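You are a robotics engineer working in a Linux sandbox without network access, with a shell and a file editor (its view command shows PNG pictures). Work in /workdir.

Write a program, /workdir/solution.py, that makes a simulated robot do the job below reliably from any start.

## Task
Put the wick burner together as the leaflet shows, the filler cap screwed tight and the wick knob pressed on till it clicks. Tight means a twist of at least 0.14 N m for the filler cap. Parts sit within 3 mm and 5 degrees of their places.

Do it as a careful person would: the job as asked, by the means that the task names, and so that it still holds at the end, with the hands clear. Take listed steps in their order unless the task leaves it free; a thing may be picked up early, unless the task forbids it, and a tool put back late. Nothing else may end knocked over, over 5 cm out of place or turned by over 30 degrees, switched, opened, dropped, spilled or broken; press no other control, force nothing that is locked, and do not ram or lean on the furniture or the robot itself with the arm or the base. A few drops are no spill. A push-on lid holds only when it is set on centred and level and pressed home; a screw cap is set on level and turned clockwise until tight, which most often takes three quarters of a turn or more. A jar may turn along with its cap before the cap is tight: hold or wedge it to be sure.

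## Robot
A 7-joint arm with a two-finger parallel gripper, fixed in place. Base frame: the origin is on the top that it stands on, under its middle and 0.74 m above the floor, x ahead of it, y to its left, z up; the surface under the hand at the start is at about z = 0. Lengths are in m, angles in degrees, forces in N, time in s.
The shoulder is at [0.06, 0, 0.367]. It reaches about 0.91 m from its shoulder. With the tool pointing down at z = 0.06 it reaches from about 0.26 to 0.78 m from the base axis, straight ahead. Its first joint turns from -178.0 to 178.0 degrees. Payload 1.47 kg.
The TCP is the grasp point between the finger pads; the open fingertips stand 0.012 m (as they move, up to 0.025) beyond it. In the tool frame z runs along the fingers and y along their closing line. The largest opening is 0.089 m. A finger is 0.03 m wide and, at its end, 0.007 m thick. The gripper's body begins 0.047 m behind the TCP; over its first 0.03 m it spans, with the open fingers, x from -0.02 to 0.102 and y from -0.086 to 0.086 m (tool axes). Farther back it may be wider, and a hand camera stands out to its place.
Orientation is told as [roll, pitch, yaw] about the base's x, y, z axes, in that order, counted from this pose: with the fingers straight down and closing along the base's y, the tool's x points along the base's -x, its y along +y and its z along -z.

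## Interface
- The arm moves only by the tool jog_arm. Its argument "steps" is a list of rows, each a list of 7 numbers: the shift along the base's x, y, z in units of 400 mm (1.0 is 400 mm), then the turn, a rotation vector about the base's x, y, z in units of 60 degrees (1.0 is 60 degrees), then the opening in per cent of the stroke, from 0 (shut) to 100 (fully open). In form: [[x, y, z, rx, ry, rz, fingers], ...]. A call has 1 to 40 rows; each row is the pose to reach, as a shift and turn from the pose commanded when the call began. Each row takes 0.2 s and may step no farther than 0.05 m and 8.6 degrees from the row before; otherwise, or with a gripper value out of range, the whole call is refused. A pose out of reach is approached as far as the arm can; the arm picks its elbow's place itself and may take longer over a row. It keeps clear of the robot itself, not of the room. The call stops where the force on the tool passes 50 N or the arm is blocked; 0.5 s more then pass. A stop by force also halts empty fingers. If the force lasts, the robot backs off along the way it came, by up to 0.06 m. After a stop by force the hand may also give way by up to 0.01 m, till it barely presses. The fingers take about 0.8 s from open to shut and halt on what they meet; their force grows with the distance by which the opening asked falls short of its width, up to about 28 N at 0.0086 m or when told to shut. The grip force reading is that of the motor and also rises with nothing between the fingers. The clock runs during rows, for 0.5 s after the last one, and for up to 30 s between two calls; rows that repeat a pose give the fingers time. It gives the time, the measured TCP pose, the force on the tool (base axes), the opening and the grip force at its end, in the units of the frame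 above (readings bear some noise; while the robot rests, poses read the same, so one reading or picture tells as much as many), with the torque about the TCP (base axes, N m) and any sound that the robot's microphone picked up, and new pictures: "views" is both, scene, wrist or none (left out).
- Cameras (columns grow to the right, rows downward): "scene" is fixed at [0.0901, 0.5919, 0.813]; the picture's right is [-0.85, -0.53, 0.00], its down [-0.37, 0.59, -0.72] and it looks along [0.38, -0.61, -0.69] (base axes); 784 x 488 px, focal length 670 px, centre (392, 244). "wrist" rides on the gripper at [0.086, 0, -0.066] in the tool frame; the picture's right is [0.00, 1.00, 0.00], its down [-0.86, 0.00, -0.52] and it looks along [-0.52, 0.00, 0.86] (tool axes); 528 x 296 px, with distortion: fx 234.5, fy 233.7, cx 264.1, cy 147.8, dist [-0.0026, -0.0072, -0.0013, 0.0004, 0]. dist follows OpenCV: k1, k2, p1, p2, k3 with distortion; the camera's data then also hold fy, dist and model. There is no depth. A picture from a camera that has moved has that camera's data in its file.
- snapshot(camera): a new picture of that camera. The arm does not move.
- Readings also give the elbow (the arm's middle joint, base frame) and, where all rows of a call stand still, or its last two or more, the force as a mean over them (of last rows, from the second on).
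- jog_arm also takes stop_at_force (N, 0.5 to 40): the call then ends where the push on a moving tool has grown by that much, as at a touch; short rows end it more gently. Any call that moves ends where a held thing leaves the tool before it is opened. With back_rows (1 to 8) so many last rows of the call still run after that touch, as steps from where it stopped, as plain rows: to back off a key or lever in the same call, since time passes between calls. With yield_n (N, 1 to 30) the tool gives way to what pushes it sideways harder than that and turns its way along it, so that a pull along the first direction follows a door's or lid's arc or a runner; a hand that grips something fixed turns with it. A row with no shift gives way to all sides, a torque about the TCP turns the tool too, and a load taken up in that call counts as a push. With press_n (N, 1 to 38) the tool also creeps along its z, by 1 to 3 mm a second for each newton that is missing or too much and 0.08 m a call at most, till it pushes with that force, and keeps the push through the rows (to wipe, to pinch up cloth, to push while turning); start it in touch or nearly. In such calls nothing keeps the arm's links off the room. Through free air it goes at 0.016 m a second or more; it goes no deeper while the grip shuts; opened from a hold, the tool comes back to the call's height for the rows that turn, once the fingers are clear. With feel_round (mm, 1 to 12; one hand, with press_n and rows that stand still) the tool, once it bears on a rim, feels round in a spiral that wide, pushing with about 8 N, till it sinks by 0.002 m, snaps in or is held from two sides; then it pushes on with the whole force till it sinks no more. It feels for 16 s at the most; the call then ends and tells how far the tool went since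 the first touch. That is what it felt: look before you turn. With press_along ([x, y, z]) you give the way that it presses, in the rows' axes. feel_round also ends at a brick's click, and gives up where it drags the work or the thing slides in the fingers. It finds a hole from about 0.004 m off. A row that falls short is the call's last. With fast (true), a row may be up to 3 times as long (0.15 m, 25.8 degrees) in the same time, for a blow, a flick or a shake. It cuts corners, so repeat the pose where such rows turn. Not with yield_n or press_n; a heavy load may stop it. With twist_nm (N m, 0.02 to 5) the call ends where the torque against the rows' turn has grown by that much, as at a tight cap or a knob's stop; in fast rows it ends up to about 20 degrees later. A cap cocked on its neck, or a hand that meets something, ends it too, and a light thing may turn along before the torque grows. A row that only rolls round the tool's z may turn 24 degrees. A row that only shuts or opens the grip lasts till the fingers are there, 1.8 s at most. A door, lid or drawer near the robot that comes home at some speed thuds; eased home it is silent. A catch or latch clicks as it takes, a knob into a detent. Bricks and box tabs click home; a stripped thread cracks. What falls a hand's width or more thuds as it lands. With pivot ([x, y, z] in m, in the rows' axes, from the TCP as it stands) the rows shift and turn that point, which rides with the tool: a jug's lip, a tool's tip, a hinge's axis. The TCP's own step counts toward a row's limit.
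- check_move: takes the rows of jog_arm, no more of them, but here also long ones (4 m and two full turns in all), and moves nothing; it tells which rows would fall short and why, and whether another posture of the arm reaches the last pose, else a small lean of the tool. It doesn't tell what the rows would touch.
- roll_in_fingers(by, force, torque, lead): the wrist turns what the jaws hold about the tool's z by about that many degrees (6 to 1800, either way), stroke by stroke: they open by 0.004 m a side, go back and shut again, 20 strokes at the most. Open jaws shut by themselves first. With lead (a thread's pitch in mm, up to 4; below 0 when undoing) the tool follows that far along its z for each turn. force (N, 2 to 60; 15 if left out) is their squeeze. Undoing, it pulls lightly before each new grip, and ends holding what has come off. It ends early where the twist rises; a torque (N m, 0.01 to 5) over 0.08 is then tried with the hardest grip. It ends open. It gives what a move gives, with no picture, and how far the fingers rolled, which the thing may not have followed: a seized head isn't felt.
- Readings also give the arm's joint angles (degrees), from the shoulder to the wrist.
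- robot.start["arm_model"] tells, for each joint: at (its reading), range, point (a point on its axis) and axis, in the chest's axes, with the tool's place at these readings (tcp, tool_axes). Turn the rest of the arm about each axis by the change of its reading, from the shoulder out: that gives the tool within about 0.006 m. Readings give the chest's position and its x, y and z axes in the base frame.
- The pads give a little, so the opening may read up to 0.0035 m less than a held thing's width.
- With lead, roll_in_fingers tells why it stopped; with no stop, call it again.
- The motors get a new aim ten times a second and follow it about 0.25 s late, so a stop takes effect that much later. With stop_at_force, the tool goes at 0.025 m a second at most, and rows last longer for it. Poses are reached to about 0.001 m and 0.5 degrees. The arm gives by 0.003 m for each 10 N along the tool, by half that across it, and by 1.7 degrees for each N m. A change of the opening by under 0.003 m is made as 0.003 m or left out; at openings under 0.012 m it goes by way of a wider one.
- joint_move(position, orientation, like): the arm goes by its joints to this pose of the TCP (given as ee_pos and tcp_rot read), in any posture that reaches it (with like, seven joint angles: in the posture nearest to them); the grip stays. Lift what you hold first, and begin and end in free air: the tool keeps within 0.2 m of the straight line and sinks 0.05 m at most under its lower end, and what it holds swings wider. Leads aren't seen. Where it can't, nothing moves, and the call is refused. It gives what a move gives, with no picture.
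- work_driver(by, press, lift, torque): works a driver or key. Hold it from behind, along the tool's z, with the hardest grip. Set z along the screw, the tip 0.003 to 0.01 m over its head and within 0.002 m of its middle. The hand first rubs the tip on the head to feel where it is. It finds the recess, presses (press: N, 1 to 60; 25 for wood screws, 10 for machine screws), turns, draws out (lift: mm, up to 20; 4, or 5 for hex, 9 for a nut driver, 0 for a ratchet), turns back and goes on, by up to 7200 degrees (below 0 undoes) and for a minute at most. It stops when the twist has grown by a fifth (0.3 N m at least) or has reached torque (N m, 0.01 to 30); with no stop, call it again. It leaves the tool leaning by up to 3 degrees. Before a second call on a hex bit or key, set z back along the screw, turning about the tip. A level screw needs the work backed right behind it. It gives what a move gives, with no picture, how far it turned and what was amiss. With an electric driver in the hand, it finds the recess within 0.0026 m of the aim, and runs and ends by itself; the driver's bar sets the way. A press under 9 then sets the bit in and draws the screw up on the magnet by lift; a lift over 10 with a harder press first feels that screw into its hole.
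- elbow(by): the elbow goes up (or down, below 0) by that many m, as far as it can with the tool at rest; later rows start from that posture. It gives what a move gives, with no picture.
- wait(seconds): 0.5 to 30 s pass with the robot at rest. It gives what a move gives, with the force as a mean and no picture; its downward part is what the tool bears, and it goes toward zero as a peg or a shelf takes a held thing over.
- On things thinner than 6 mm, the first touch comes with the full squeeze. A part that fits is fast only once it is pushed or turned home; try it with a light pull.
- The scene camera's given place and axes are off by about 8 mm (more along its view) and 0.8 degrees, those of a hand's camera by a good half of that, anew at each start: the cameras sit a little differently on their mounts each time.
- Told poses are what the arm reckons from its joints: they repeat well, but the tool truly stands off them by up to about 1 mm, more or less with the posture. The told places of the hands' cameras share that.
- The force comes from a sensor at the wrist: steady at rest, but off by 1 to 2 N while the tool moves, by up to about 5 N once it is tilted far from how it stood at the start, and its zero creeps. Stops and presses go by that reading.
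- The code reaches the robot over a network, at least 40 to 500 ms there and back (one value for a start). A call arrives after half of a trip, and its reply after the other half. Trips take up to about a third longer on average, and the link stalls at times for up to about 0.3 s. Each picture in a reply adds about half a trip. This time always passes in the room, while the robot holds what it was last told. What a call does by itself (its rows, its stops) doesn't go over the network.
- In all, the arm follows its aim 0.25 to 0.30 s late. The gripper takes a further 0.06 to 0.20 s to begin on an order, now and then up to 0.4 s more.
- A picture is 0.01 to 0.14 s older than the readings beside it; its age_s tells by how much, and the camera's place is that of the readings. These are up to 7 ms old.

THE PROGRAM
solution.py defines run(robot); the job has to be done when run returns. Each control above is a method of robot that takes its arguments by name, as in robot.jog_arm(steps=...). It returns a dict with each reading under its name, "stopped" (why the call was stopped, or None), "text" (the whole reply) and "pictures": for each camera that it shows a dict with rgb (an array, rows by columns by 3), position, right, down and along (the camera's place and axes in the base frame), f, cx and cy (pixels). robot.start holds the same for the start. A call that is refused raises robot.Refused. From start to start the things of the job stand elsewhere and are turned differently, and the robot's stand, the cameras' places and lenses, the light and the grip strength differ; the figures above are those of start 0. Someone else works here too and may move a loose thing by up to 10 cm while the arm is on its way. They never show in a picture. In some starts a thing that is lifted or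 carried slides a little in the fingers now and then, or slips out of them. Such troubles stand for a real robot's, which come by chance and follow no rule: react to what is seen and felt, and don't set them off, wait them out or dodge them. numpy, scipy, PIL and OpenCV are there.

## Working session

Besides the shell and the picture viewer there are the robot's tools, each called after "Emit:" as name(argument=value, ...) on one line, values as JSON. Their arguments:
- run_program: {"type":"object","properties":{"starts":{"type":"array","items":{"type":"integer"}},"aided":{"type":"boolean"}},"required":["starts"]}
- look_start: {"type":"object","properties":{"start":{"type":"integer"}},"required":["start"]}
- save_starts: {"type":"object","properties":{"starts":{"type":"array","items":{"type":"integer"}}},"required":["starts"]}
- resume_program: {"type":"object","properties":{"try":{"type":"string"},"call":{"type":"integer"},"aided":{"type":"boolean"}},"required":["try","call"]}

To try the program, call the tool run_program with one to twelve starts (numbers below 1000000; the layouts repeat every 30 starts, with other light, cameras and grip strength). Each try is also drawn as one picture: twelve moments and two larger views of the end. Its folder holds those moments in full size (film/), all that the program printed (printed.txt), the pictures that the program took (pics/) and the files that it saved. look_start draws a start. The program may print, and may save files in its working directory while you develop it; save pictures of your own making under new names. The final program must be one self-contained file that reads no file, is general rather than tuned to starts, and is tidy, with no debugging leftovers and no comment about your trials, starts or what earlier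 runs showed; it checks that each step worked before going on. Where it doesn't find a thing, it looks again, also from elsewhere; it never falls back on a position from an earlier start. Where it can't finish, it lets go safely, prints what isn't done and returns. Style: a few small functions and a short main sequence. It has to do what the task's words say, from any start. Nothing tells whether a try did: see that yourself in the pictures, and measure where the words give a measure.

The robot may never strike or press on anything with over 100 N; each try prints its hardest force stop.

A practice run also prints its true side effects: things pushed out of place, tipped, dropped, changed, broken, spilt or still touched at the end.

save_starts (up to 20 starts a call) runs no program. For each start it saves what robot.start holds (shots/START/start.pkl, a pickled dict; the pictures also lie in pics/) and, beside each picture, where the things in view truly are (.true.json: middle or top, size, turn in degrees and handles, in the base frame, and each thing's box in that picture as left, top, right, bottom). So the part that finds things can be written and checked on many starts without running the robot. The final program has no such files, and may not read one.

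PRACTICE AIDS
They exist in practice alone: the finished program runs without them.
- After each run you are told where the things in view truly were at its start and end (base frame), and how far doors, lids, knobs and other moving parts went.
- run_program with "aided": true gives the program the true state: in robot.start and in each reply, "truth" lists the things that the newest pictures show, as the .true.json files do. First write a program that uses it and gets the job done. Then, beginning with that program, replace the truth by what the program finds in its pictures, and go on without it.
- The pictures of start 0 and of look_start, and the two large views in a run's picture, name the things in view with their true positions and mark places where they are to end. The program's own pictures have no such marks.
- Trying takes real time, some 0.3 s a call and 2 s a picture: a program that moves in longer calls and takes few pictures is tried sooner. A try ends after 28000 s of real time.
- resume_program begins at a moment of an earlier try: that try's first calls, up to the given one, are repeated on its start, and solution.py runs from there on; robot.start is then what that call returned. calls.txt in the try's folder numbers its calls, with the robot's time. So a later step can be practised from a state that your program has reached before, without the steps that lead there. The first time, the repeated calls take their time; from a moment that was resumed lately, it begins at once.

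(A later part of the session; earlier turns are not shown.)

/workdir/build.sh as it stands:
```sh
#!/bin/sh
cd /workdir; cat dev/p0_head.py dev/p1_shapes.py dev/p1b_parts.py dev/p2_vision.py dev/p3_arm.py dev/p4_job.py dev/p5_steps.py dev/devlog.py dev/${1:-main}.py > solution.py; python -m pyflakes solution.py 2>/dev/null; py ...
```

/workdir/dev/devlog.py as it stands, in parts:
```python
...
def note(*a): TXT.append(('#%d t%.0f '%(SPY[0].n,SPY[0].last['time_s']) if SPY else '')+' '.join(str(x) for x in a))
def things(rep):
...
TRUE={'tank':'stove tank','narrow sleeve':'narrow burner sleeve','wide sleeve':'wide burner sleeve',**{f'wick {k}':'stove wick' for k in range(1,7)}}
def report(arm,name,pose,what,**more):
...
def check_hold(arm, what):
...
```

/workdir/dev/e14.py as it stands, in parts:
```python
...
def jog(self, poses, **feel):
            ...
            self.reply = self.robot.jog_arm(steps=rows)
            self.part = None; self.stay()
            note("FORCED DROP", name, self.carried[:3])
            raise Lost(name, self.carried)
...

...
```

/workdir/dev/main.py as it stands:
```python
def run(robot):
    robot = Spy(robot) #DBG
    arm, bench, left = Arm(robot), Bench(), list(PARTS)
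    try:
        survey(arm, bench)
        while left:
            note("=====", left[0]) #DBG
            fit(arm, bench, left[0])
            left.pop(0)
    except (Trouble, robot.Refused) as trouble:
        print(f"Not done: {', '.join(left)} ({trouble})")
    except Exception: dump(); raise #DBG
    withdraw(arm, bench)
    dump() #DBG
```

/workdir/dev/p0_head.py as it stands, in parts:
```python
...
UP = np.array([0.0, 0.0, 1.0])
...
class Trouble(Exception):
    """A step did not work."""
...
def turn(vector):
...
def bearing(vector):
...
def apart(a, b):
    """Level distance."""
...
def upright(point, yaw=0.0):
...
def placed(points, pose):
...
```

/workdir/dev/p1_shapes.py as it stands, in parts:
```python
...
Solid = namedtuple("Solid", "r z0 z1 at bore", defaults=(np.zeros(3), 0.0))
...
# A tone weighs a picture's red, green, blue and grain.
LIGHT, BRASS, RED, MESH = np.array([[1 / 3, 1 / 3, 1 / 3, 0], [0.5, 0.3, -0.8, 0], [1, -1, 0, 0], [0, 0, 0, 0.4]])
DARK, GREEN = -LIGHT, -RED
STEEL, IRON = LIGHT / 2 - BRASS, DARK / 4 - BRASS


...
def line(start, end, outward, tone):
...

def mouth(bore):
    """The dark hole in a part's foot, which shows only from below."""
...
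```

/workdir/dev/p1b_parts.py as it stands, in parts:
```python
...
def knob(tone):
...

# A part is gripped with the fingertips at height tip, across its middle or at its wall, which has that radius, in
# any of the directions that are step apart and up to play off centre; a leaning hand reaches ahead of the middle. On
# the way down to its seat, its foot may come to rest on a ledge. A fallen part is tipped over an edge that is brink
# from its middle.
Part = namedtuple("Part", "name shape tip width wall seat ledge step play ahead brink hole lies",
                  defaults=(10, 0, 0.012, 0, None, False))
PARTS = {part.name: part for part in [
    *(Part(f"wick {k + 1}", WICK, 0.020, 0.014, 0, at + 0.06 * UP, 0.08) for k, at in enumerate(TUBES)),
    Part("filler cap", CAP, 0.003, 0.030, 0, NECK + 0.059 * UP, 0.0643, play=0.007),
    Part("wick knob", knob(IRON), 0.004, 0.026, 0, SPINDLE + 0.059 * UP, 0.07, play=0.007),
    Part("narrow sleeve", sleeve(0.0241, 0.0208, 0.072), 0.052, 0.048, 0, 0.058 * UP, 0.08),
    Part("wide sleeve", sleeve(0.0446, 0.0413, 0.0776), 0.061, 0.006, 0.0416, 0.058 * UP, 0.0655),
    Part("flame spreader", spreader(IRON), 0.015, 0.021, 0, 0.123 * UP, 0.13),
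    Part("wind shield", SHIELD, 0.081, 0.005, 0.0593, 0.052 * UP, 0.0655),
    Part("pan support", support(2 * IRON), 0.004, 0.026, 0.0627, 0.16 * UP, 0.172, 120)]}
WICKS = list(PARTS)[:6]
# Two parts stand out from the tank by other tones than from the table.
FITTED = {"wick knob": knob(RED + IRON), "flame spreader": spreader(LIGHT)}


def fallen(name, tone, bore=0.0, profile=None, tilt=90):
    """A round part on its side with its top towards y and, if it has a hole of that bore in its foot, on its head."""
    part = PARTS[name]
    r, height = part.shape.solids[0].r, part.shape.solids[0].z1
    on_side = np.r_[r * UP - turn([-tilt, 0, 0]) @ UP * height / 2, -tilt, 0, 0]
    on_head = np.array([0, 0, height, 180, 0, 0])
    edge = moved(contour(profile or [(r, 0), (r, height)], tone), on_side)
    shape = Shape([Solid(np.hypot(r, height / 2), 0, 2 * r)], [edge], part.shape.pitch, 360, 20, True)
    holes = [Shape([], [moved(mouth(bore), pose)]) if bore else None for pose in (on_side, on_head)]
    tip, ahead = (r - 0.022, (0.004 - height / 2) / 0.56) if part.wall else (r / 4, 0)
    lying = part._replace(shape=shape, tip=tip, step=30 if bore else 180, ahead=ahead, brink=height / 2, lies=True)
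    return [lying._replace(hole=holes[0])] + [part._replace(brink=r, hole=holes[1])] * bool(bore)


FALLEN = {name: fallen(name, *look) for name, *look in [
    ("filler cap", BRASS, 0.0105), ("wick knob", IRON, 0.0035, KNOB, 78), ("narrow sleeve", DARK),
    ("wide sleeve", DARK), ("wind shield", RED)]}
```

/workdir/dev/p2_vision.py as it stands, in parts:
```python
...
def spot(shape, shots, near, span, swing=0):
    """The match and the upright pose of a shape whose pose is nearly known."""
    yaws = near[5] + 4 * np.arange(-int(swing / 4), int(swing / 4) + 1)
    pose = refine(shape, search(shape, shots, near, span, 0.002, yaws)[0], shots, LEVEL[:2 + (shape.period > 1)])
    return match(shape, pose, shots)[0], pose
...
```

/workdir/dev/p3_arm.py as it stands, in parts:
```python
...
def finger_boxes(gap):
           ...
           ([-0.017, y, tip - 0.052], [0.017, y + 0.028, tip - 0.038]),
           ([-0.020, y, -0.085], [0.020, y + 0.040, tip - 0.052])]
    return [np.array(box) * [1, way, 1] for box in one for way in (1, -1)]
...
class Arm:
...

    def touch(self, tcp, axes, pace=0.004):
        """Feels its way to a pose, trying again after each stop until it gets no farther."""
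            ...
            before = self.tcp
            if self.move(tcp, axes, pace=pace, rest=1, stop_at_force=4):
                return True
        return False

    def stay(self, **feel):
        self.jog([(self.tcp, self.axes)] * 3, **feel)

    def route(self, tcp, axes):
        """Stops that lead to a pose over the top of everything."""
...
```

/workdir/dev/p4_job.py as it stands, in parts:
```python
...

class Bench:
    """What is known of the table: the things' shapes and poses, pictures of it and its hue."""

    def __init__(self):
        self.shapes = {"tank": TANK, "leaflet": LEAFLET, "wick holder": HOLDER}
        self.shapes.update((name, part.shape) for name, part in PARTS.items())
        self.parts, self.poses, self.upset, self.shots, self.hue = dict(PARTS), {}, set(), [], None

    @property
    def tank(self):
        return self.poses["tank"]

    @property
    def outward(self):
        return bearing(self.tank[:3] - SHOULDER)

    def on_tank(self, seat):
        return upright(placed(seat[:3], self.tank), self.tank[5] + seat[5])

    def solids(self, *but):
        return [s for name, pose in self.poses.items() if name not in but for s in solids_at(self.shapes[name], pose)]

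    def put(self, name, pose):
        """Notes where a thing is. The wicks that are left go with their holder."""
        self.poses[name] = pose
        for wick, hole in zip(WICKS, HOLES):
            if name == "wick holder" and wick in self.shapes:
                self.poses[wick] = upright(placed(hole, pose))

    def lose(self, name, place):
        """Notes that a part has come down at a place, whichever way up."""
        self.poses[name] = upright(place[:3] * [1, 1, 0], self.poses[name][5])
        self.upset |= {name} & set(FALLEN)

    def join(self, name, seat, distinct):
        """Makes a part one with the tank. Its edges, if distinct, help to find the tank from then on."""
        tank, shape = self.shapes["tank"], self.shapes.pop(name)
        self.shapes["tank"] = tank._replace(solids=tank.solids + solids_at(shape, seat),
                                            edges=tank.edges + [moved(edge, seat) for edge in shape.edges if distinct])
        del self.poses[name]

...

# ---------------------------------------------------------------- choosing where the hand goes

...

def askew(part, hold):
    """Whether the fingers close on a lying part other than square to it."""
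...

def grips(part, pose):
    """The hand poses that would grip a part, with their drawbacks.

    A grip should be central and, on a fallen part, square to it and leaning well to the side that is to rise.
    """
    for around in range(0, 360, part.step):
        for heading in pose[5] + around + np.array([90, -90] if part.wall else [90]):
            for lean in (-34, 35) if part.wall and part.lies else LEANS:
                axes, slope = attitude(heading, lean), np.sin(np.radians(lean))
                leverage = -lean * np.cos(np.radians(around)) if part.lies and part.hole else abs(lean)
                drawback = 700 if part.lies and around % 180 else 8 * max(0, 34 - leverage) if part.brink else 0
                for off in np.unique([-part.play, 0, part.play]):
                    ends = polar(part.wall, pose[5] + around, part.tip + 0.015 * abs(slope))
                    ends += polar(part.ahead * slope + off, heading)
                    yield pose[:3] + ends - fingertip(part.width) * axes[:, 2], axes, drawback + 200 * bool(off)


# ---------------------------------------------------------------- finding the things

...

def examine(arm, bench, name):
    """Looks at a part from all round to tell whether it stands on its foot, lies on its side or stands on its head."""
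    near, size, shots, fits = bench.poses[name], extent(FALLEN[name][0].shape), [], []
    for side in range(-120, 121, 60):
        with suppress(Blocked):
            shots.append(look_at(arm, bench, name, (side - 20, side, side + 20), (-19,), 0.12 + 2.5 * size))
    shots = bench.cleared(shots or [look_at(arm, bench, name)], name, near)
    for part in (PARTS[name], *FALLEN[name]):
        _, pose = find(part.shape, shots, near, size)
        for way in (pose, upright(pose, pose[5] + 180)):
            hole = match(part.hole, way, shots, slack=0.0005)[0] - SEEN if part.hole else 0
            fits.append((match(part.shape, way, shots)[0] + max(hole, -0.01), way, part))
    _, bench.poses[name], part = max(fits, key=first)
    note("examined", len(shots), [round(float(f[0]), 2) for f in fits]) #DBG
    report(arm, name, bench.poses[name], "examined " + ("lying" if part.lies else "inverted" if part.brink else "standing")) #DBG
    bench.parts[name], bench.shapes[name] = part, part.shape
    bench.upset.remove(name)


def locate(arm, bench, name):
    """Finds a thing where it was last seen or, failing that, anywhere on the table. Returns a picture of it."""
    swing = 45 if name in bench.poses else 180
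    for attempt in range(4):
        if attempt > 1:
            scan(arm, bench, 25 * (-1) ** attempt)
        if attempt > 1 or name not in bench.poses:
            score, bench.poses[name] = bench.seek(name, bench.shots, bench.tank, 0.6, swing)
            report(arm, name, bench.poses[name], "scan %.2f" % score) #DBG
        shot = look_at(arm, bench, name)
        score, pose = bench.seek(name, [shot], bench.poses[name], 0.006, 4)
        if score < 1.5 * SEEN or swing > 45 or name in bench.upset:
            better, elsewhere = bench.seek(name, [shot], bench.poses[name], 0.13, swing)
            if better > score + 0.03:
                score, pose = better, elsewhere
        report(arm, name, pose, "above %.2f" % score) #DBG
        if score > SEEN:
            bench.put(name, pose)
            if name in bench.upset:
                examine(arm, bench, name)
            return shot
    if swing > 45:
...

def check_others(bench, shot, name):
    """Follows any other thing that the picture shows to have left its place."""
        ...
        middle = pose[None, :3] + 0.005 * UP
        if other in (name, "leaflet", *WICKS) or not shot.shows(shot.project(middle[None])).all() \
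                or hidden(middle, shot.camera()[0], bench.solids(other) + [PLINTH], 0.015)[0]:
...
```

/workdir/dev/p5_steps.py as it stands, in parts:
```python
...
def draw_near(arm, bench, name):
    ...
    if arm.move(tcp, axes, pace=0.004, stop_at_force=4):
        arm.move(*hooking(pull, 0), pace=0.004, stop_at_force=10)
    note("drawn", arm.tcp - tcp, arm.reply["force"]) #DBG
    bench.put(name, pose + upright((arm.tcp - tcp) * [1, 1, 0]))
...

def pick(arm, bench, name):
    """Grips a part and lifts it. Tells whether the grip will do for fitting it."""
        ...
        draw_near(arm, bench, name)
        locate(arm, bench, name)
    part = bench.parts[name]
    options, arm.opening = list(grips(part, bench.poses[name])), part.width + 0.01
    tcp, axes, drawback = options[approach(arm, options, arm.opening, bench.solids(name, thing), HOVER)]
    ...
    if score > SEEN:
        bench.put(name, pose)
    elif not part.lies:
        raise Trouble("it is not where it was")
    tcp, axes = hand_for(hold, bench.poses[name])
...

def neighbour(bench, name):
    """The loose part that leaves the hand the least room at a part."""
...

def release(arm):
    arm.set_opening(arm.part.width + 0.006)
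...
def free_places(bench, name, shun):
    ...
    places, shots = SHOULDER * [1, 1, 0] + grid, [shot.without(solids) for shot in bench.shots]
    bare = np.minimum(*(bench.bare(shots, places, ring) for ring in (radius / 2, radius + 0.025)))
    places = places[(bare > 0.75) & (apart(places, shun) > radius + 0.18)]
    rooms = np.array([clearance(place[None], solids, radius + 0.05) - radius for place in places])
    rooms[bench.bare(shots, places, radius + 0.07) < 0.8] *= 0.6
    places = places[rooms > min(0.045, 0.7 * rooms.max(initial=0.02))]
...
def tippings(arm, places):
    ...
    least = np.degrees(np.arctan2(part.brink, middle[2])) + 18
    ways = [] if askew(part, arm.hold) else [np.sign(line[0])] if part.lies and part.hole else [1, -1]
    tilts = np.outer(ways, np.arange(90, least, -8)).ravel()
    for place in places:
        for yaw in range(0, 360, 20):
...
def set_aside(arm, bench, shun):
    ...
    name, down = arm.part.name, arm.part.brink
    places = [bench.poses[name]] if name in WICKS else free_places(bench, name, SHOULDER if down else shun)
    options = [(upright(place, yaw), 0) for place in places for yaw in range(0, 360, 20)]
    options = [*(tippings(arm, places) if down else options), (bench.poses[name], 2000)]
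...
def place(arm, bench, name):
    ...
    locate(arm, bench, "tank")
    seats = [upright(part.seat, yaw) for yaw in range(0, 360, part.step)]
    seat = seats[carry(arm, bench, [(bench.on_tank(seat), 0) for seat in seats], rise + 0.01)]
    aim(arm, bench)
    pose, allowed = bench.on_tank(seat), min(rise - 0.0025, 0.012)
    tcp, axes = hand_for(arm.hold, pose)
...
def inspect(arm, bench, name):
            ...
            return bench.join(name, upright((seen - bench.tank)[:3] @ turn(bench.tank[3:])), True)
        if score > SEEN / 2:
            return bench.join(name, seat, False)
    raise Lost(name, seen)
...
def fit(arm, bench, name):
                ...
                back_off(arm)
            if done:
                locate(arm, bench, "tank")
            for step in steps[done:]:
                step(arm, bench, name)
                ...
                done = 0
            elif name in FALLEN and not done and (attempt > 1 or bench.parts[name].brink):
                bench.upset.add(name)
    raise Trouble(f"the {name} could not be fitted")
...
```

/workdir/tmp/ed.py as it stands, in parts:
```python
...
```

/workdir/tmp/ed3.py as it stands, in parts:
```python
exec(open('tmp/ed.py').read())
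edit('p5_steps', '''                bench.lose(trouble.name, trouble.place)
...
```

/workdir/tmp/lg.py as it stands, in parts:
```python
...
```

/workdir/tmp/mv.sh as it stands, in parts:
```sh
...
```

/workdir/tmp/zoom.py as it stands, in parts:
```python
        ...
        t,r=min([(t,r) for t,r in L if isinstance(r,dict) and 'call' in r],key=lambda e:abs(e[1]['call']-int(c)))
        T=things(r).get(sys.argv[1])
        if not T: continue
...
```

```bash
cd /workdir && python - <<'EOF'
exec(open('solution.py').read())
tcp=np.array([0.2609,0.0009,0.0595]); axes=Rotation.from_euler("xyz",[0.2,-14.9,-170.2],degrees=True).as_matrix()@np.diag([-1,1,-1])
rim_=np.array([0.282,-0.117,0])+polar(0.062,np.arange(40,150,8),0.098)
print(((rim_-tcp)@axes*1e3).round(0))
EOF
ls runs/031_start138/film | head -20; cat runs/031_start138/calls.txt | sed -n '70,73p' | cut -c1-200; tmp/mv.sh 031_start138 82 85 120; grep -c "do not get round" runs/0[23]*/notes.txt | grep -v ":0"
```

```text
[[ 43.  89. -51.]
 [ 38.  82. -50.]
 [ 32.  75. -48.]
 [ 26.  70. -46.]
 [ 19.  65. -45.]
 [ 11.  62. -43.]
 [  3.  59. -40.]
 [ -5.  58. -38.]
 [-14.  58. -36.]
 [-22.  59. -34.]
 [-30.  62. -32.]
 [-38.  65. -30.]
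 [-45.  70. -28.]
 [-51.  75. -26.]]
00_0s.png
01_44s.png
02_83s.png
03_140s.png
04_200s.png
05_285s.png
06_353s.png
07_491s.png
08_679s.png
09_888s.png
10_985s.png
11_1149s.png
70 166.6 s jog_arm
71 168.9 s jog_arm
72 169.9 s jog_arm
73 169.9 s snapshot
#83 [0.2613,0.0008,0.0868] [0.0,-15.0,-170.1] F [0.0,0.2,0.0] gap 0.0241 0.0 J [-0.1,-2.4,1.5,169.7,-4.7,27.7,-4.1]  
#84 [0.2621,0.0007,0.0605] [0.1,-14.9,-170.2] F [0.2,0.3,0.6] gap 0.0241 0.0 J [-0.3,6.2,0.8,168.7,-7.6,20.0,-1.8] {'sto
#85 [0.2623,0.0006,0.0606] [0.1,-14.9,-170.1] F [0.1,0.2,-0.1] gap 0.0241 0.1 J [-0.3,6.2,0.8,168.7,-7.6,20.0,-1.9] {'st
runs/025_start77/notes.txt:2
runs/025_start78/notes.txt:2
runs/025_start89/notes.txt:1
runs/026_start82/notes.txt:1
runs/026_start94/notes.txt:1
runs/028_start17/notes.txt:1
runs/030_start124/notes.txt:1
runs/030_start125/notes.txt:2
runs/030_start126/notes.txt:2
runs/031_start138/notes.txt:2
```

```bash
cd /workdir && cat > tmp/gr.py <<'EOF'
import sys,glob,re; sys.path.insert(0,'/workdir/tmp')
from sv import *
for d in sorted(glob.glob('/workdir/runs/02[56]_*')+glob.glob('/workdir/runs/03*')):
    N=[l for l in open(d+'/notes.txt') if 'do not get round' in l]
    if not N: continue
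    run=d.split('/')[-1]; L=load(run); M={int(l.split()[0][1:]):l for l in open(d+'/moves.txt')}
    for l in N:
        n=int(l.split()[0][1:]); m=M[n]; tcp,rot=[np.array(eval(x)) for x in re.findall(r'\[[^]]*\]',m)[:2]]; gap=float(m.split('gap ')[1].split()[0])
        axes=Rotation.from_euler("xyz",rot,degrees=True).as_matrix()@np.diag([-1,1,-1]); K={}
        for t,r in L:
            if isinstance(r,dict) and r.get('call',1e9)<=n+1: K.update(things(r))
        hand=hand_points(gap); P=tcp+hand@axes.T; out=[]
        for o,sh in [*((k,p.shape) for k,p in PARTS.items() if k not in WICKS[1:]),('tank',TANK),('wick holder',HOLDER)]:
            for x in K.get(TRUE.get(o,o),[]):
                sol=solids_at(sh,upright([*x['centre'][:2],max(x['foot_top_z'][0],0)],x['yaw']-90*(o=='tank')))
                c=[clearance(p[None],sol) for p in P[::1]] if clearance(P,sol)<.009 else [1]
                if min(c)<.009: out.append('%s %.1f at %s'%(o,1e3*min(c),(1e3*hand[np.argmin(c)]).round()))
        print(run,l.split('TROUBLE ')[1][:12],'gap',gap,'z',tcp[2],'lean %.0f'%lean_of(axes),out)
EOF
timeout 500 python tmp/gr.py
```

```text
025_start77 wick knob th gap 0.036 z 0.0449 lean 34 ['wick knob 5.3 at [ 5. 18. 24.]']
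025_start77 wick knob th gap 0.036 z 0.0375 lean 28 ['wick knob 4.1 at [ 5. 18. 24.]']
025_start78 wick 6 the f gap 0.024 z 0.0578 lean 15 ['wick 1 5.0 at [ 0. 12. 25.]', 'wind shield 7.6 at [-14.  52. -27.]', 'wick holder 8.7 at [ 15. -19.  25.]']
025_start78 wick 6 the f gap 0.024 z 0.0618 lean 15 ['wick 1 4.8 at [ 5. 12. 25.]', 'wind shield 4.9 at [ 14.  52. -27.]']
025_start89 wick 4 the f gap 0.0241 z 0.0862 lean 7 ['tank 0.0 at [ 82.  18. -92.]']
026_start82 wick knob th gap 0.0368 z 0.0666 lean 34 ['wind shield 2.4 at [ -9. -58. -28.]']
026_start94 wick 5 the f gap 0.024 z 0.0635 lean 15 ['wick 1 4.3 at [ 5. 12. 25.]', 'tank 0.0 at [ 93.  18. -92.]']
030_start124 wick knob th gap 0.036 z 0.0629 lean 22 []
030_start125 wick knob th gap 0.0369 z 0.0649 lean 30 ['wind shield 1.5 at [-20. -58. -45.]']
030_start125 wick knob th gap 0.0369 z 0.0669 lean 34 ['wind shield 3.5 at [ 20.  58. -45.]']
030_start126 wick 1 the f gap 0.024 z 0.0599 lean 15 ['wick 1 8.8 at [  5. -25.   7.]', 'wick 1 4.8 at [ 5. 12. 25.]', 'wind shield 7.6 at [ 20.  52. -33.]']
030_start126 wick 2 the f gap 0.024 z 0.0587 lean 15 ['wick 1 8.3 at [  5. -25.   7.]', 'wick 1 4.6 at [ 0. 12. 25.]', 'wind shield 6.4 at [-14.  52. -27.]']
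031_start138 wick 1 the f gap 0.0241 z 0.0605 lean 15 ['wick 1 4.5 at [  5. -12.  25.]', 'wind shield 6.9 at [ -9.  52. -33.]']
031_start138 wick 1 the f gap 0.0241 z 0.0606 lean 15 ['wick 1 4.4 at [  5. -12.  25.]', 'wind shield 6.5 at [ -9.  52. -33.]']
```

```bash
cd /workdir
sed -i 's/T=things(r).get(sys.argv\[1\])/T=sorted(things(r).get(sys.argv[1],[]),key=lambda t:-t["tilt"])/' tmp/zoom.py; python - <<'EOF'
import sys; sys.path.insert(0,'/workdir/tmp')
from sv import *
for run in ('031_start137','031_start141'):
    L=load(run); m=[r for t,r in L if t=='mount'][0]
    for t,r in L:
        if isinstance(r,dict) and 'call' in r:
            for x in things(r).get('stove wick',[]):
                if x['tilt']>60:
                    s=shot_of(r,m); c=np.array(x['centre']); print(run[9:],r['call'],t[-7:],'%.2f'%np.linalg.norm(s.camera()[0]-c),s.shows(s.project(c[None,None]))[0,0],end='; ')
    print(x)
EOF
grep -h -A1 "chose.*lean [4-9][0-9]" runs/031*/notes.txt | cut -c1-150 | sed 's/  */ /g'; python tmp/zoom.py "stove wick" 22 031_start137:195,199,210,223 031_start141:228,232,245,258
```

```text
137 195 trouble 0.41 True; 137 200 r above 0.39 False; 137 203  5 look 0.34 False; 137 204 trouble 0.34 False; 137 210 r above 0.57 True; 137 213  5 look 0.45 False; 137 214 trouble 0.45 False; 137 221 r above 0.47 True; 137 224  5 look 0.45 True; 137 225 trouble 0.45 True; 137 231 r above 0.39 False; 137 234  5 look 0.33 False; 137 235 trouble 0.33 False; 137 241 r above 0.57 True; 137 245  5 look 0.39 False; 137 246 trouble 0.39 False; 137 253 r above 0.47 True; 137 256  5 look 0.34 False; 137 257 trouble 0.34 False; 137 263 r above 0.39 False; 137 271  5 look 0.45 False; 137 272 trouble 0.45 False; {'name': 'stove wick', 'centre': [0.48, -0.012, 0.081], 'size': [0.014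, 0.014, 0.042], 'yaw': 151.0, 'tilt': 0, 'foot_top_z': [0.06, 0.102]}
141 228 trouble 0.42 True; 141 233 r above 0.45 True; 141 237  6 look 0.24 False; 141 238 trouble 0.24 False; 141 245 r above 0.37 False; 141 249  6 look 0.31 False; 141 250 trouble 0.31 False; 141 257 r above 0.38 True; 141 260  6 look 0.24 False; 141 261 trouble 0.24 False; 141 268 r above 0.45 True; 141 271  6 look 0.35 True; 141 272 trouble 0.35 True; 141 279 r above 0.37 False; 141 282  6 look 0.28 False; 141 283 trouble 0.28 False; 141 291 r above 0.51 False; 141 297  6 look 0.33 True; 141 298 trouble 0.33 True; 141 305 r above 0.38 True; 141 309  6 look 0.37 True; 141 310 trouble 0.37 True; {'name': 'stove wick', 'centre': [0.521, 0.012, 0.007], 'size': [0.014, 0.014, 0.042], 'yaw': 87.0, 'tilt': 90, 'foot_top_z': [-0.002, 0.015]}
#404 t774 chose #0 of 175 twist -5 lean 48 room 2.5 posture [ 59. 118. 45.] [ -9. 42. -17. 138. -3. -46. 16.]
#404 t774 aside at [ 0.6291 -0.2894 0.0145 -40.8214 -71.1168 -0.1185]
--
#427 t811 chose #0 of 129 twist -160 lean 48 room 2.0 posture [ 51. 101. 75.] [ 66. 62. -48. 87. 20. 92. 142.]
#427 t811 aside at [ 0.3975 0.103 0.0145 -90.4063 -32.4952 -95.6391]
--
#507 t1008 chose #0 of 936 twist -10 lean 40 room 16.1 posture [62. 94. 18.] [ 32. 45. -12. 114. 7. -18. 9.]
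#507 t1008 aside at [ 0.7598 0.2212 0.0082 60.902 -51.1517 -67.7541]
```

View /workdir/tmp/a.png

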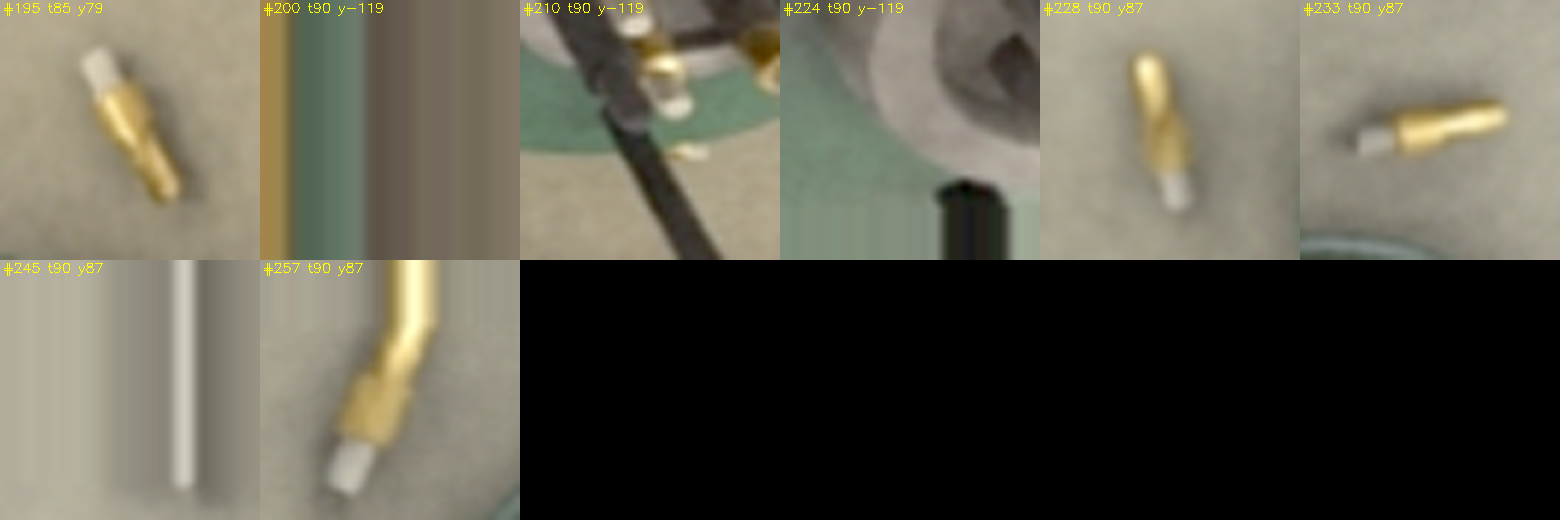

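```bash
cd /workdir && for n in "wick [1-6]" "filler cap" "wick knob" "narrow sleeve" "wide sleeve" "flame spreader" "wind shield" "pan support"; do echo -n "$n: "; grep -h "$n done" runs/031*/notes.txt | sed 's/.*done \([-0-9.]*\) off \([0-9.]*\).*/\1(\2)/' | sort -n | awk '{a[NR]=$0} END{s=(NR>14)?int(NR/10):1; for(i=1;i<=NR;i+=(i<5?1:s)) printf "%s ",a[i]}'; echo; done; grep -h "refit" runs/031*/notes.txt | cut -d' ' -f4- | tr '\n' ';'; echo; grep -h "pan support \(look\|hover by\)" runs/031*/notes.txt | sed 's/.*support \(look [0-9.]*\|hover by [a-z]*\).*true-est\(.*\)/\1\2/; s/  */ /g' | head -30; grep -h "drawn" runs/031*/notes.txt
```

```text
wick [1-6]: 0.40(0.6) 0.52(0.3) 0.54(0.2) 0.54(0.3) 0.58(0.4) 0.61(0.7) 0.64(0.3) 0.65(0.8) 0.67(0.5) 0.69(0.4) 0.71(0.2) 0.73(0.5) 0.75(0.2) 0.76(0.3) 0.77(0.6) 
filler cap: 0.67(0.9) 0.69(0.5) 0.71(0.6) 0.71(0.7) 0.74(1.3) 0.75(0.6) 0.76(0.5) 0.78(0.7) 0.78(1.0) 0.78(1.1) 
wick knob: 0.61(1.5) 0.65(1.7) 0.65(1.8) 0.65(1.9) 0.67(0.5) 0.68(0.3) 0.69(0.7) 0.69(1.4) 0.70(0.3) 0.70(0.4) 
narrow sleeve: 0.28(0.8) 0.29(0.3) 0.30(0.6) 0.31(0.5) 0.32(0.1) 0.34(0.8) 0.36(0.3) 0.40(0.5) 0.43(0.8) 
wide sleeve: 0.25(1.1) 0.37(0.6) 0.41(0.5) 0.41(0.6) 0.42(1.2) 0.44(0.8) 0.47(1.1) 0.54(0.8) 0.55(0.6) 
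flame spreader: 0.43(1.7) 0.46(0.9) 0.47(0.9) 0.50(0.7) 0.51(0.5) 0.51(0.9) 0.57(1.3) 0.57(1.7) 0.62(0.3) 
wind shield: 0.76(0.5) 0.76(1.5) 0.79(1.2) 0.79(1.7) 0.80(0.9) 0.81(0.9) 0.81(1.0) 0.81(1.1) 0.83(1.1) 
pan support: 0.14(2.8) 0.48(0.1) 0.51(0.1) 0.51(0.4) 0.52(0.3) 0.53(0.2) 0.53(0.2) 0.53(0.3) 
[0.4593] [0.3961];[0.3753] [0.2147];[0.4365] [0.1796];[0.4366] [0.3079];[0.4481] [0.3783];[0.4044] [0.2152];[0.4327] [0.3971];[0.3304] [0.1786];
look 0.51 [-6.3 -3.8 0. ] tilt 0 yaw 121.0 [ 0. 0. 31.4] 
hover by grip [-5.4 -4.7 -0.3] tilt 0 yaw 135.0 [-0.3 0.1 45.6] 
hover by sight [-5. -4.4 -0.5] tilt 0 yaw 135.0 [ 0.2 0.4 45.2] 
look 0.53 [ 1.8 -6. 0. ] tilt 0 yaw -170.0 [ 0. 0. 100.2] 
hover by grip [ 0.2 -7.4 -0.2] tilt 1 yaw 179.0 [-0.3 -0.2 89.9] 
hover by sight [ 0.5 -5.2 -0.8] tilt 1 yaw 179.0 [-0.2 0.4 89.3] 
look 0.51 [-0.5 -6.4 0. ] tilt 0 yaw 163.0 [ 0. 0. 72.9] 
hover by grip [-0.8 -7.2 -5. ] tilt 0 yaw 175.0 [ 0.2 -0.2 86.7] 
hover by sight [ 1. -6.7 -0.9] tilt 0 yaw 175.0 [-0. 0.1 84.9] 
look 0.53 [ 0.5 -6.4 0. ] tilt 0 yaw -175.0 [ 0. 0. 94.5] 
hover by grip [ 0.8 -6.9 0.5] tilt 0 yaw -176.0 [ 0.4 -0.1 93.8] 
hover by sight [ 0.4 -6. -0.1] tilt 0 yaw -176.0 [ 0.2 0.3 93.5] 
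look 0.52 [-1.4 -7.2 0. ] tilt 0 yaw 167.0 [ 0. 0. 76.9] 
hover by grip [ 0.6 -7.7 -0.2] tilt 0 yaw 177.0 [ 0.3 0.2 87.9] 
hover by sight [ 0.1 -7.6 -0.3] tilt 0 yaw 177.0 [-0.4 -0.2 87.2] 
look 0.54 [ 1. -5.8 0. ] tilt 0 yaw -178.0 [ 0. 0. 91.4] 
hover by grip [-0.4 -7. -0.4] tilt 0 yaw 180.0 [-0.2 0.2 90. ] 
hover by sight [-0.2 -5.3 -0.3] tilt 0 yaw 180.0 [-0.2 -0.2 89.7] 
look 0.55 [ 0.1 -6.9 0. ] tilt 0 yaw 177.0 [ 0. 0. 87.2] 
hover by grip [ 0.9 -6.6 -0.5] tilt 0 yaw -175.0 [ 0.3 0. 95.4] 
hover by sight [ 0.5 -6.5 -0.3] tilt 0 yaw -175.0 [ 0.4 0.5 95.5] 
look 0.55 [ 4.6 -4.1 0. ] tilt 0 yaw -141.0 [ 0. 0. 129.] 
look 0.18 [14.1 -2.1 0. ] tilt 180 yaw 169.0 [ 0. 0. 138.9] 
look 0.14 [-9.7 2.7 0. ] tilt 180 yaw 169.0 [ 0. 0. 140.9] 
look 0.15 [ 2.6 10.5 0. ] tilt 180 yaw 169.0 [ 0. 0. 139.3] 
look 0.20 [12.5 -3.6 0. ] tilt 180 yaw 169.0 [ 0. 0. 137.3] 
look 0.13 [-9.5 2.2 0. ] tilt 180 yaw 169.0 [ 0. 0. 139.3] 
look 0.20 [ 1.7 10.9 0. ] tilt 180 yaw 169.0 [ 0. 0. 140.5] 
look 0.17 [-9.3 3.2 0. ] tilt 180 yaw 169.0 [ 0. 0. 140.6] 
look 0.41 [ 1.2 -6.3 0. ] tilt 0 yaw -175.0 [ 0. 0. 100.3] 
#521 t996 drawn [-0.0779  0.1236 -0.0041] [1.1, -1.5, 0.1]
#536 t943 drawn [-0.1424  0.0325 -0.0029] [1.6, -0.3, 0.6]
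#951 t2131 drawn [-0.1324  0.0317 -0.0034] [1.8, -0.3, -0.1]
#881 t1666 drawn [-0.0626  0.0223 -0.0002] [0.5, 0.4, -0.2]
#638 t1102 drawn [-0.0889  0.0333 -0.0017] [0.2, 0.4, -1.0]
#584 t1075 drawn [-0.1077  0.0367 -0.0006] [1.6, 0.6, 0.1]
#857 t1691 drawn [-0.0248 -0.0141  0.0006] [-0.2, -0.3, -0.2]
#908 t1793 drawn [-0.0626 -0.058   0.0003] [0.4, 0.1, 0.2]
#589 t1099 drawn [-0.1301  0.036  -0.0035] [0.9, -0.8, -0.3]
```

```bash
cd /workdir && cp -r dev tmp/dev_031 && cat > tmp/ed4.py <<'EOF'
exec(open('tmp/ed.py').read())
edit('p1_shapes', '''def mouth(bore):''', '''def barrel(r, z0, z1, tone):
    return contour([(r, z0), (r, z1)], tone)


def mouth(bore):''')
redo('p1b_parts', '# A part is gripped with', None, '''# A part is gripped with the fingertips at height tip, across its middle or at its wall, which has that radius, in
# any of the ways and up to play off centre; a leaning hand reaches ahead of the middle. It may turn out narrower than
# width by give. On the way down to its seat, its foot may come to rest on a ledge. A fallen part may be tipped onto
# any of its ends, over an edge that is brink from its middle; where there is no room for that grip, it is taken awry.
Part = namedtuple("Part", "name shape tip width wall seat ledge ways play ahead give brink ends hole awry",
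                  defaults=(range(0, 360, 10), 0, 0.012, 0.004, 0, (), None, None))
PARTS = {part.name: part for part in [
    *(Part(f"wick {k + 1}", WICK, 0.020, 0.014, 0, at + 0.06 * UP, 0.08) for k, at in enumerate(TUBES)),
    Part("filler cap", CAP, 0.003, 0.030, 0, NECK + 0.059 * UP, 0.0643, play=0.007),
    Part("wick knob", knob(IRON), 0.004, 0.026, 0, SPINDLE + 0.059 * UP, 0.07, play=0.007),
    Part("narrow sleeve", sleeve(0.0241, 0.0208, 0.072), 0.052, 0.048, 0, 0.058 * UP, 0.08),
    Part("wide sleeve", sleeve(0.0446, 0.0413, 0.0776), 0.061, 0.006, 0.0416, 0.058 * UP, 0.08),
    Part("flame spreader", spreader(IRON), 0.015, 0.021, 0, 0.123 * UP, 0.13),
    Part("wind shield", SHIELD, 0.081, 0.005, 0.0593, 0.052 * UP, 0.0655),
    Part("pan support", support(2 * IRON), 0.004, 0.026, 0.0627, 0.16 * UP, 0.172, (0, 120, 240))]}
WICKS = list(PARTS)[:6]
# Two parts stand out from the tank by other tones than from the table.
FITTED = {"wick knob": knob(RED + IRON), "flame spreader": spreader(LIGHT)}


def fallen(name, edges, ends, bore=0.0, tilt=90, ahead=0.0):
    """A round part on its side with its top towards y and, if it has a hole of that bore in its foot, on its head."""
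    part = PARTS[name]
    r, height = part.shape.solids[0].r, part.shape.solids[-1].z1
    on_side = np.r_[r * UP - turn([-tilt, 0, 0]) @ UP * height / 2, -tilt, 0, 0]
    on_head, length = np.array([0, 0, height, 180, 0, 0]), np.hypot(2 * r, height)
    holes = [Shape([], [moved(mouth(bore), pose)]) if bore else None for pose in (on_side, on_head)]
    shape = Shape([Solid(length / 2, 0, 2 * r)], [moved(edge, on_side) for edge in edges],
                  0.004, 360 // len(ends), 20, True)
    lying = part._replace(shape=shape, ways=(0, 180), brink=height / 2, ends=ends, hole=holes[0])
    if part.wall:
        return [lying._replace(tip=r - 0.022, ahead=(0.004 - height / 2) / 0.56)]
    lying = lying._replace(tip=r / 4, play=0.007, ahead=ahead)
    width, ways = (length, range(0, 360, 30)) if length < 0.05 else (height, (90, 270))
    awry = lying._replace(tip=max(r / 4, 2 * r - 0.025), width=width, ways=ways, ahead=0, give=width - 0.01, ends=())
    return [lying._replace(awry=awry)] + [part._replace(brink=r, ends=(1, -1), hole=holes[1])] * bool(bore)


STICK = [barrel(0.0045, 0, 0.018, BRASS), barrel(0.0068, 0.018, 0.0316, BRASS), barrel(0.0039, 0.0316, 0.042, STEEL)]
FALLEN = {name: fallen(name, *look) for name, *look in [
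    *((wick, STICK, (1,), 0, 90, 0.009) for wick in WICKS),
    ("filler cap", [barrel(0.0146, 0, 0.017, BRASS)], (1,), 0.0105),
    ("wick knob", [contour(KNOB, IRON)], (1,), 0.0035, 78),
    ("narrow sleeve", [barrel(0.0241, 0, 0.072, MESH)], (1, -1)),
    ("wide sleeve", [barrel(0.0446, 0, 0.0776, MESH)], (1, -1)),
    ("wind shield", [barrel(0.0619, 0, 0.098, RED)], (1, -1))]}
''')
edit('p1_shapes', '''LIGHT, BRASS, RED, MESH = np.array([[1 / 3, 1 / 3, 1 / 3, 0], [0.5, 0.3, -0.8, 0], [1, -1, 0, 0], [0, 0, 0, 0.4]])
''', '''LIGHT, BRASS, RED, GRAIN = np.array([[1 / 3, 1 / 3, 1 / 3, 0], [0.5, 0.3, -0.8, 0], [1, -1, 0, 0], [0, 0, 0, 1]])
''', '''STEEL, IRON = LIGHT / 2 - BRASS, DARK / 4 - BRASS
''', '''STEEL, IRON, MESH = LIGHT / 2 - BRASS, DARK / 4 - BRASS, GRAIN / 5 - 2 * BRASS
''')
edit('p2_vision', '''    yaws = near[5] + 4 * np.arange(-int(swing / 4), int(swing / 4) + 1)
''', '''    steps = int(min(swing, shape.period / 2) / 4)
    yaws = near[5] + 4 * np.arange(-steps, steps + 1)
''')
edit('p3_arm', '''[0.020, y + 0.040, tip - 0.052])]''', '''[0.020, max(y + 0.042, 0.06), tip - 0.052])]''',
'''    def touch(self, tcp, axes, pace=0.004):''', '''    def touch(self, tcp, axes, pace=0.004, force=4):''',
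'''rest=1, stop_at_force=4):
                return True''', '''rest=1, stop_at_force=force):
                return True''',
'''    def stay(self, **feel):
        self.jog([(self.tcp, self.axes)] * 3, **feel)

''', '', '''        self.stay()
''', '''        self.jog([(self.tcp, self.axes)] * 3)
''')
redo('p4_job', 'class Bench', '# ---------------------------------------------------------------- choosing', '''class Bench:
    """What is known of the table: the things' shapes and poses, its first and latest pictures and its hue."""

    def __init__(self):
        self.shapes = {"tank": TANK, "leaflet": LEAFLET, "wick holder": HOLDER}
        self.shapes.update((name, part.shape) for name, part in PARTS.items())
        self.parts, self.holes, self.poses, self.upset = dict(PARTS), dict(zip(WICKS, HOLES)), {}, set()
        self.before, self.shots, self.hue = [], [], None

    @property
    def tank(self):
        return self.poses["tank"]

    @property
    def outward(self):
        return bearing(self.tank[:3] - SHOULDER)

    def on_tank(self, seat):
        return upright(placed(seat[:3], self.tank), self.tank[5] + seat[5])

    def solids(self, *but):
        return [s for name, pose in self.poses.items() if name not in but for s in solids_at(self.shapes[name], pose)]

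    def put(self, name, pose):
        """Notes where a thing is. The wicks that are left in their holes go with the holder."""
        self.poses[name] = pose
        if name == "wick holder":
            self.poses.update((wick, upright(placed(hole, pose))) for wick, hole in self.holes.items())
        elif name in self.holes and apart(pose, placed(self.holes[name], self.poses["wick holder"])) > 0.012:
            del self.holes[name]

    def lose(self, name, place):
        """Notes that a part has come down at a place, whichever way up."""
        self.put(name, upright(place[:3] * [1, 1, 0], self.poses[name][5]))
        self.upset.add(name)

    def join(self, name, seat, distinct):
        """Makes a part one with the tank. Its edges, if distinct, help to find the tank from then on."""
        tank, shape = self.shapes["tank"], self.shapes.pop(name)
        self.shapes["tank"] = tank._replace(solids=tank.solids + solids_at(shape, seat),
                                            edges=tank.edges + [moved(edge, seat) for edge in shape.edges if distinct])
        del self.poses[name]
        self.upset.discard(name)

    def ring(self, shots, places, radius):
        """The shares of a ring round each place that show as bare table and as something else."""
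        bare, shown = np.zeros((2, len(places)))
        for shot in shots:
            pixels = shot.project(places[:, None] + polar(radius, np.arange(0, 360, 20)))
            bare += (shot.shows(pixels) & (np.linalg.norm(shot.hue(pixels) - self.hue, axis=-1) < 0.08)).sum(1)
            shown += shot.shows(pixels).sum(1)
        return np.array([bare, shown - bare]) / (shown + 2)

    def cleared(self, shots, name, near, span=0.0):
        """The pictures with all other things round a place masked."""
        others = [s for s in self.solids(name, *self.holes) if apart(s.at, near) < span + 0.35]
        return [shot.without([s._replace(r=s.r + 0.002, bore=0) for s in others]) for shot in shots]

    def seek(self, name, shots, near, span, swing=180):
        """The match and the pose of a thing with bare table round it. An upset part must be where nothing else was."""
        def merit(places):
            share = (2 * self.ring(shots, places, extent(shape) + 0.015)[0]).clip(0, 1)
            if name == "wick holder" or shape.rough and shape.period > 1:
                share *= self.ring(shots, places, 0.4 * extent(shape))[1]
            if name in self.upset:
                share *= (1.5 - 1.5 * self.ring(self.before, places, 0.5 * extent(shape))[1]).clip(0, 1)
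            return share * (apart(places, SHOULDER) < REACH)

        shots, near, found = self.cleared(shots, name, near, span), near * [1, 1, 0, 0, 0, 1], []
        parts = [PARTS[name], *FALLEN.get(name, [])[:1]] if name in self.upset else []
        for shape in [part.shape for part in parts] or [self.shapes[name]]:
            found.append(find(shape, shots, near, span, merit, 180 if parts else swing))
        return max(found, key=first)


''')
redo('p4_job', 'def askew', '# ---------------------------------------------------------------- finding', '''def grips(part, pose):
    """The hand poses that would grip a part, with their drawbacks.

    A grip should be central and, on a part that is to be tipped, leaning well to the side that is to rise.
    """
    for way in part.ways:
        for heading in pose[5] + way + np.array([90, -90] if part.wall else [90]):
            for lean in (-34, 35) if part.wall and part.brink else LEANS:
                axes, slope = attitude(heading, lean), np.sin(np.radians(lean))
                leverage = abs(lean) if len(part.ends) > 1 else -lean * np.cos(np.radians(way))
                drawback = 8 * max(0, 34 - leverage) if part.ends else 0
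                for off in np.unique([-part.play, 0, part.play]):
                    middle = polar(part.wall, pose[5] + way, part.tip + 0.015 * abs(slope))
                    middle += polar(part.ahead * slope + off, heading)
                    yield pose[:3] + middle - fingertip(part.width) * axes[:, 2], axes, drawback + 200 * bool(off)


''')
redo('p4_job', 'def examine', 'def check_others', '''def examine(arm, bench, name):
    """Looks at a part from all round to tell whether it stands on its foot, lies on its side or stands on its head."""
    near, size, shots, fits = bench.poses[name], extent(FALLEN[name][0].shape), [], []
    for side in range(-120, 121, 60):
        with suppress(Blocked):
            shots.append(look_at(arm, bench, name, (side - 20, side, side + 20), (-19,), 0.12 + 2.5 * size))
    shots = bench.cleared(shots or [look_at(arm, bench, name)], name, near)
    for part in (PARTS[name], *FALLEN[name]):
        _, pose = find(part.shape, shots, near, size)
        for way in (pose, upright(pose, pose[5] + 180)):
            hole = match(part.hole, way, shots, slack=0.0005)[0] - SEEN if part.hole else 0
            fits.append((match(part.shape, way, shots)[0] + max(hole, -0.01), way, part))
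    score, pose, part = max(fits, key=first)
    note("examined", len(shots), [round(float(f[0]), 2) for f in fits]) #DBG
    report(arm, name, pose, "examined " + ("lying" if part.shape.period > 1 else "inverted" if part.brink else "standing")) #DBG
    bench.parts[name], bench.shapes[name], bench.poses[name] = part, part.shape, pose
    return score > SEEN


def locate(arm, bench, name):
    """Finds a thing where it was last seen or, failing that, anywhere on the table. Returns a picture of it."""
    swing = 45 if name in bench.poses else 180
    for attempt in range(4):
        if attempt > 1:
            scan(arm, bench, 25 * (-1) ** attempt)
        if attempt > 1 or name not in bench.poses:
            score, bench.poses[name] = bench.seek(name, bench.shots, bench.tank, 0.6, swing)
            report(arm, name, bench.poses[name], "scan %.2f" % score) #DBG
        shot, upset = look_at(arm, bench, name), name in bench.upset
        score, pose = bench.seek(name, [shot], bench.poses[name], 0.006, 20)
        if score < 1.5 * SEEN or swing > 45 or upset:
            better, elsewhere = bench.seek(name, [shot], bench.poses[name], 0.3 if upset else 0.13, swing)
            if better > score + 0.03:
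                score, pose = better, elsewhere
        report(arm, name, pose, "above %.2f" % score) #DBG
        if score > SEEN:
            bench.put(name, pose)
            if not upset or name not in FALLEN or examine(arm, bench, name):
                bench.upset.discard(name)
                return shot
        elif name in PARTS and swing == 45:
            bench.upset.add(name)
    if swing > 45:
        del bench.poses[name]
    raise Trouble(f"the {name} is not to be seen")


''')
edit('p4_job', '''if other in (name, "leaflet", *WICKS) or not''', '''if other in (name, "leaflet", *WICKS, *bench.upset) or not''',
'''            locate(arm, bench, name)
''', '''            locate(arm, bench, name)
    bench.before = [shot.without(bench.solids()) for shot in bench.shots]
''')
# ---- steps
edit('p5_steps', '''        arm.move(*hooking(pull, 0), pace=0.004, stop_at_force=10)
''', '''        arm.touch(*hooking(pull, 0), force=10)
''')
redo('p5_steps', 'def pick', 'def neighbour', '''def reach_for(arm, part, pose, solids):
    """Takes the open hand to above a part. Returns the part as it is to be gripped, the hold and its drawback."""
    options, arm.opening = list(grips(part, pose)), part.width + 0.01
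    try:
        tcp, axes, drawback = options[approach(arm, options, arm.opening, solids, HOVER)]
    except Blocked:
        if not part.awry:
            raise
        return reach_for(arm, part.awry, pose, solids)
    return part, in_hand(tcp, axes, pose), drawback


def grasp(arm, part, pose, hold):
    """Comes down round a part, shuts the fingers on it and lifts it."""
    tcp, axes = hand_for(hold, pose)
    arm.move(tcp + 0.035 * way_up(axes), axes)
    arm.touch(tcp, axes)
    if apart(arm.tcp, tcp) > 0.007 or arm.tcp[2] > tcp[2] + 0.004:
        raise Trouble("the fingers do not get round it")
    arm.hold = in_hand(arm.tcp, arm.axes, pose)
    arm.hold[1] = hold[1]
    arm.set_opening(0)
    note("gap", arm.reply["finger_gap"], arm.reply["force"]) #DBG
    if not -part.give < arm.reply["finger_gap"] - part.width < 0.004:
        raise Trouble("the grip missed")
    arm.part = part._replace(width=arm.reply["finger_gap"])
    arm.move(tcp + 0.03 * way_up(axes), axes, pace=0.008)
    arm.move(tcp + HOVER * way_up(axes), axes, rest=1)
    check_hold(arm, "lifted") #DBG


def pick(arm, bench, name):
    """Finds a part and picks it up. Tells whether the grip will do for fitting it."""
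    thing = "wick holder" if name in bench.holes else name
    check_others(bench, locate(arm, bench, thing), thing)
    if name == "pan support" and apart(bench.poses[name], SHOULDER) > 0.73:
        draw_near(arm, bench, name)
        locate(arm, bench, name)
    part, hold, drawback = reach_for(arm, bench.parts[name], bench.poses[name], bench.solids(name, thing))
    arm.robot.tag = name + " look" #DBG
    score, pose = spot(part.shape, [arm.shot()], bench.poses[name], 0.008, 0 if part.brink else 8)
    report(arm, name, pose, "look %.2f drawback %.0f width %.0f" % (score, drawback, 1e3 * part.width)) #DBG
    if score > SEEN:
        bench.put(name, pose)
        bench.upset.discard(name)
    elif not part.brink:
        if name in bench.upset:
            del bench.holes[name]
        raise Trouble("it is not where it was")
    grasp(arm, part, bench.poses[name], hold)
    return not part.brink and (name in WICKS or lean_of(arm.axes) < 17 and not drawback)


''')
edit('p5_steps', '''    bare = np.minimum(*(bench.bare(shots, places, ring) for ring in (radius / 2, radius + 0.025)))
    places = places[(bare > 0.75) & (apart(places, shun) > radius + 0.18)]
''', '''    bare = np.minimum(*(bench.ring(shots, places, ring)[0] for ring in (radius / 2, radius + 0.025)))
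    places = places[(bare > 0.75) & (apart(places, shun) > radius + 0.18)]
''', '''rooms[bench.bare(shots, places, radius + 0.07) < 0.8]''', '''rooms[bench.ring(shots, places, radius + 0.07)[0] < 0.8]''',
'''    ways = [] if askew(part, arm.hold) else [np.sign(line[0])] if part.lies and part.hole else [1, -1]
    tilts = np.outer(ways, np.arange(90, least, -8)).ravel()
''', '''    tilts = np.copysign(1, line[0]) * np.outer(part.ends, np.arange(90, min(least, 89), -8)).ravel()
''', '''    places = [bench.poses[name]] if name in WICKS else free_places(bench, name, SHOULDER if down else shun)
''', '''    places = free_places(bench, name, SHOULDER if down else shun)
''', '''def release(arm):''', '''def settle(arm, pose, rise):
    """Lowers the held part onto its seat, dabbing round about while it only meets the ledge that is rise above it.

    The ledge seems higher if the part has slid down in the fingers.
    """
    ledge, middle = rise, np.zeros(3)
    for shift in (middle, *polar(0.0016, range(0, 360, 60)), middle, *polar(0.003, range(0, 360, 45)), middle):
        height = lower(arm, pose + upright(shift), ledge)
        if -0.005 < height < ledge - 0.6 * rise:
            return
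        if not 0 < height < rise + 0.009:
            break
        ledge = max(ledge, height)
        arm.move(arm.tcp + (ledge + 0.003 - height) * UP, pace=0.008)
    raise Trouble("it does not meet its seat")


def release(arm):''')
redo('p5_steps', '''    pose, allowed = bench.on_tank(seat)''', '''    bench.put(name, pose)
    release(arm)
    arm.move(arm.tcp + 0.06''', '''    pose = bench.on_tank(seat)
    tcp, axes = hand_for(arm.hold, pose)
    arm.move(tcp + max(rise + 0.02, 0.115 - seat[2]) * UP, axes, pace=0.015, rest=1)
    check_hold(arm, "close") #DBG
    settle(arm, pose, rise)
''')
edit('p5_steps', '''for yaw in range(0, 360, part.step)]''', '''for yaw in part.ways]''',
'''        if score > SEEN / 2:
            return bench.join''', '''        if score > 0.7 * SEEN:
            return bench.join''', '''            if done:
                locate(arm, bench, "tank")
''', '''            for other in {"tank"} if done else bench.upset - {name}:
                locate(arm, bench, other)
''', '''            elif name in FALLEN and not done and (attempt > 1 or bench.parts[name].brink):
''', '''            elif not done and name not in bench.holes and (attempt > 1 or bench.parts[name].brink):
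''')
EOF
python tmp/ed4.py && ./build.sh && awk 'length>120 && !/#DBG/' dev/p*.py dev/main.py; cat tmp/l1.py
```

```text
exec(open('/workdir/tmp/lay.py').read())
for st in range(int(sys.argv[1]),30,2):
    b=layout(st); out=[]
    for n,p in PARTS.items():
        if n not in b.poses: continue
        if n!='pan support':
          R=ranked(grips(p,b.poses[n]),p.width+.01,b.solids(n))
          if n=='wick knob' and b.poses[n][0]<.185: R=[r for r in R if abs(r[4])<(31 if b.poses[n][0]<.165 else 46) or b.poses[n][1]<-.08]
          if not R or abs(R[0][1])>17 or R[0][3]<3: out.append('%s r%.2f n%d %s'%(n,apart(b.poses[n],SHOULDER),len(R),[r[1:4] for r in R[:2]]))
        del b.poses[n]
    print(st,' | '.join(out),flush=True)
```

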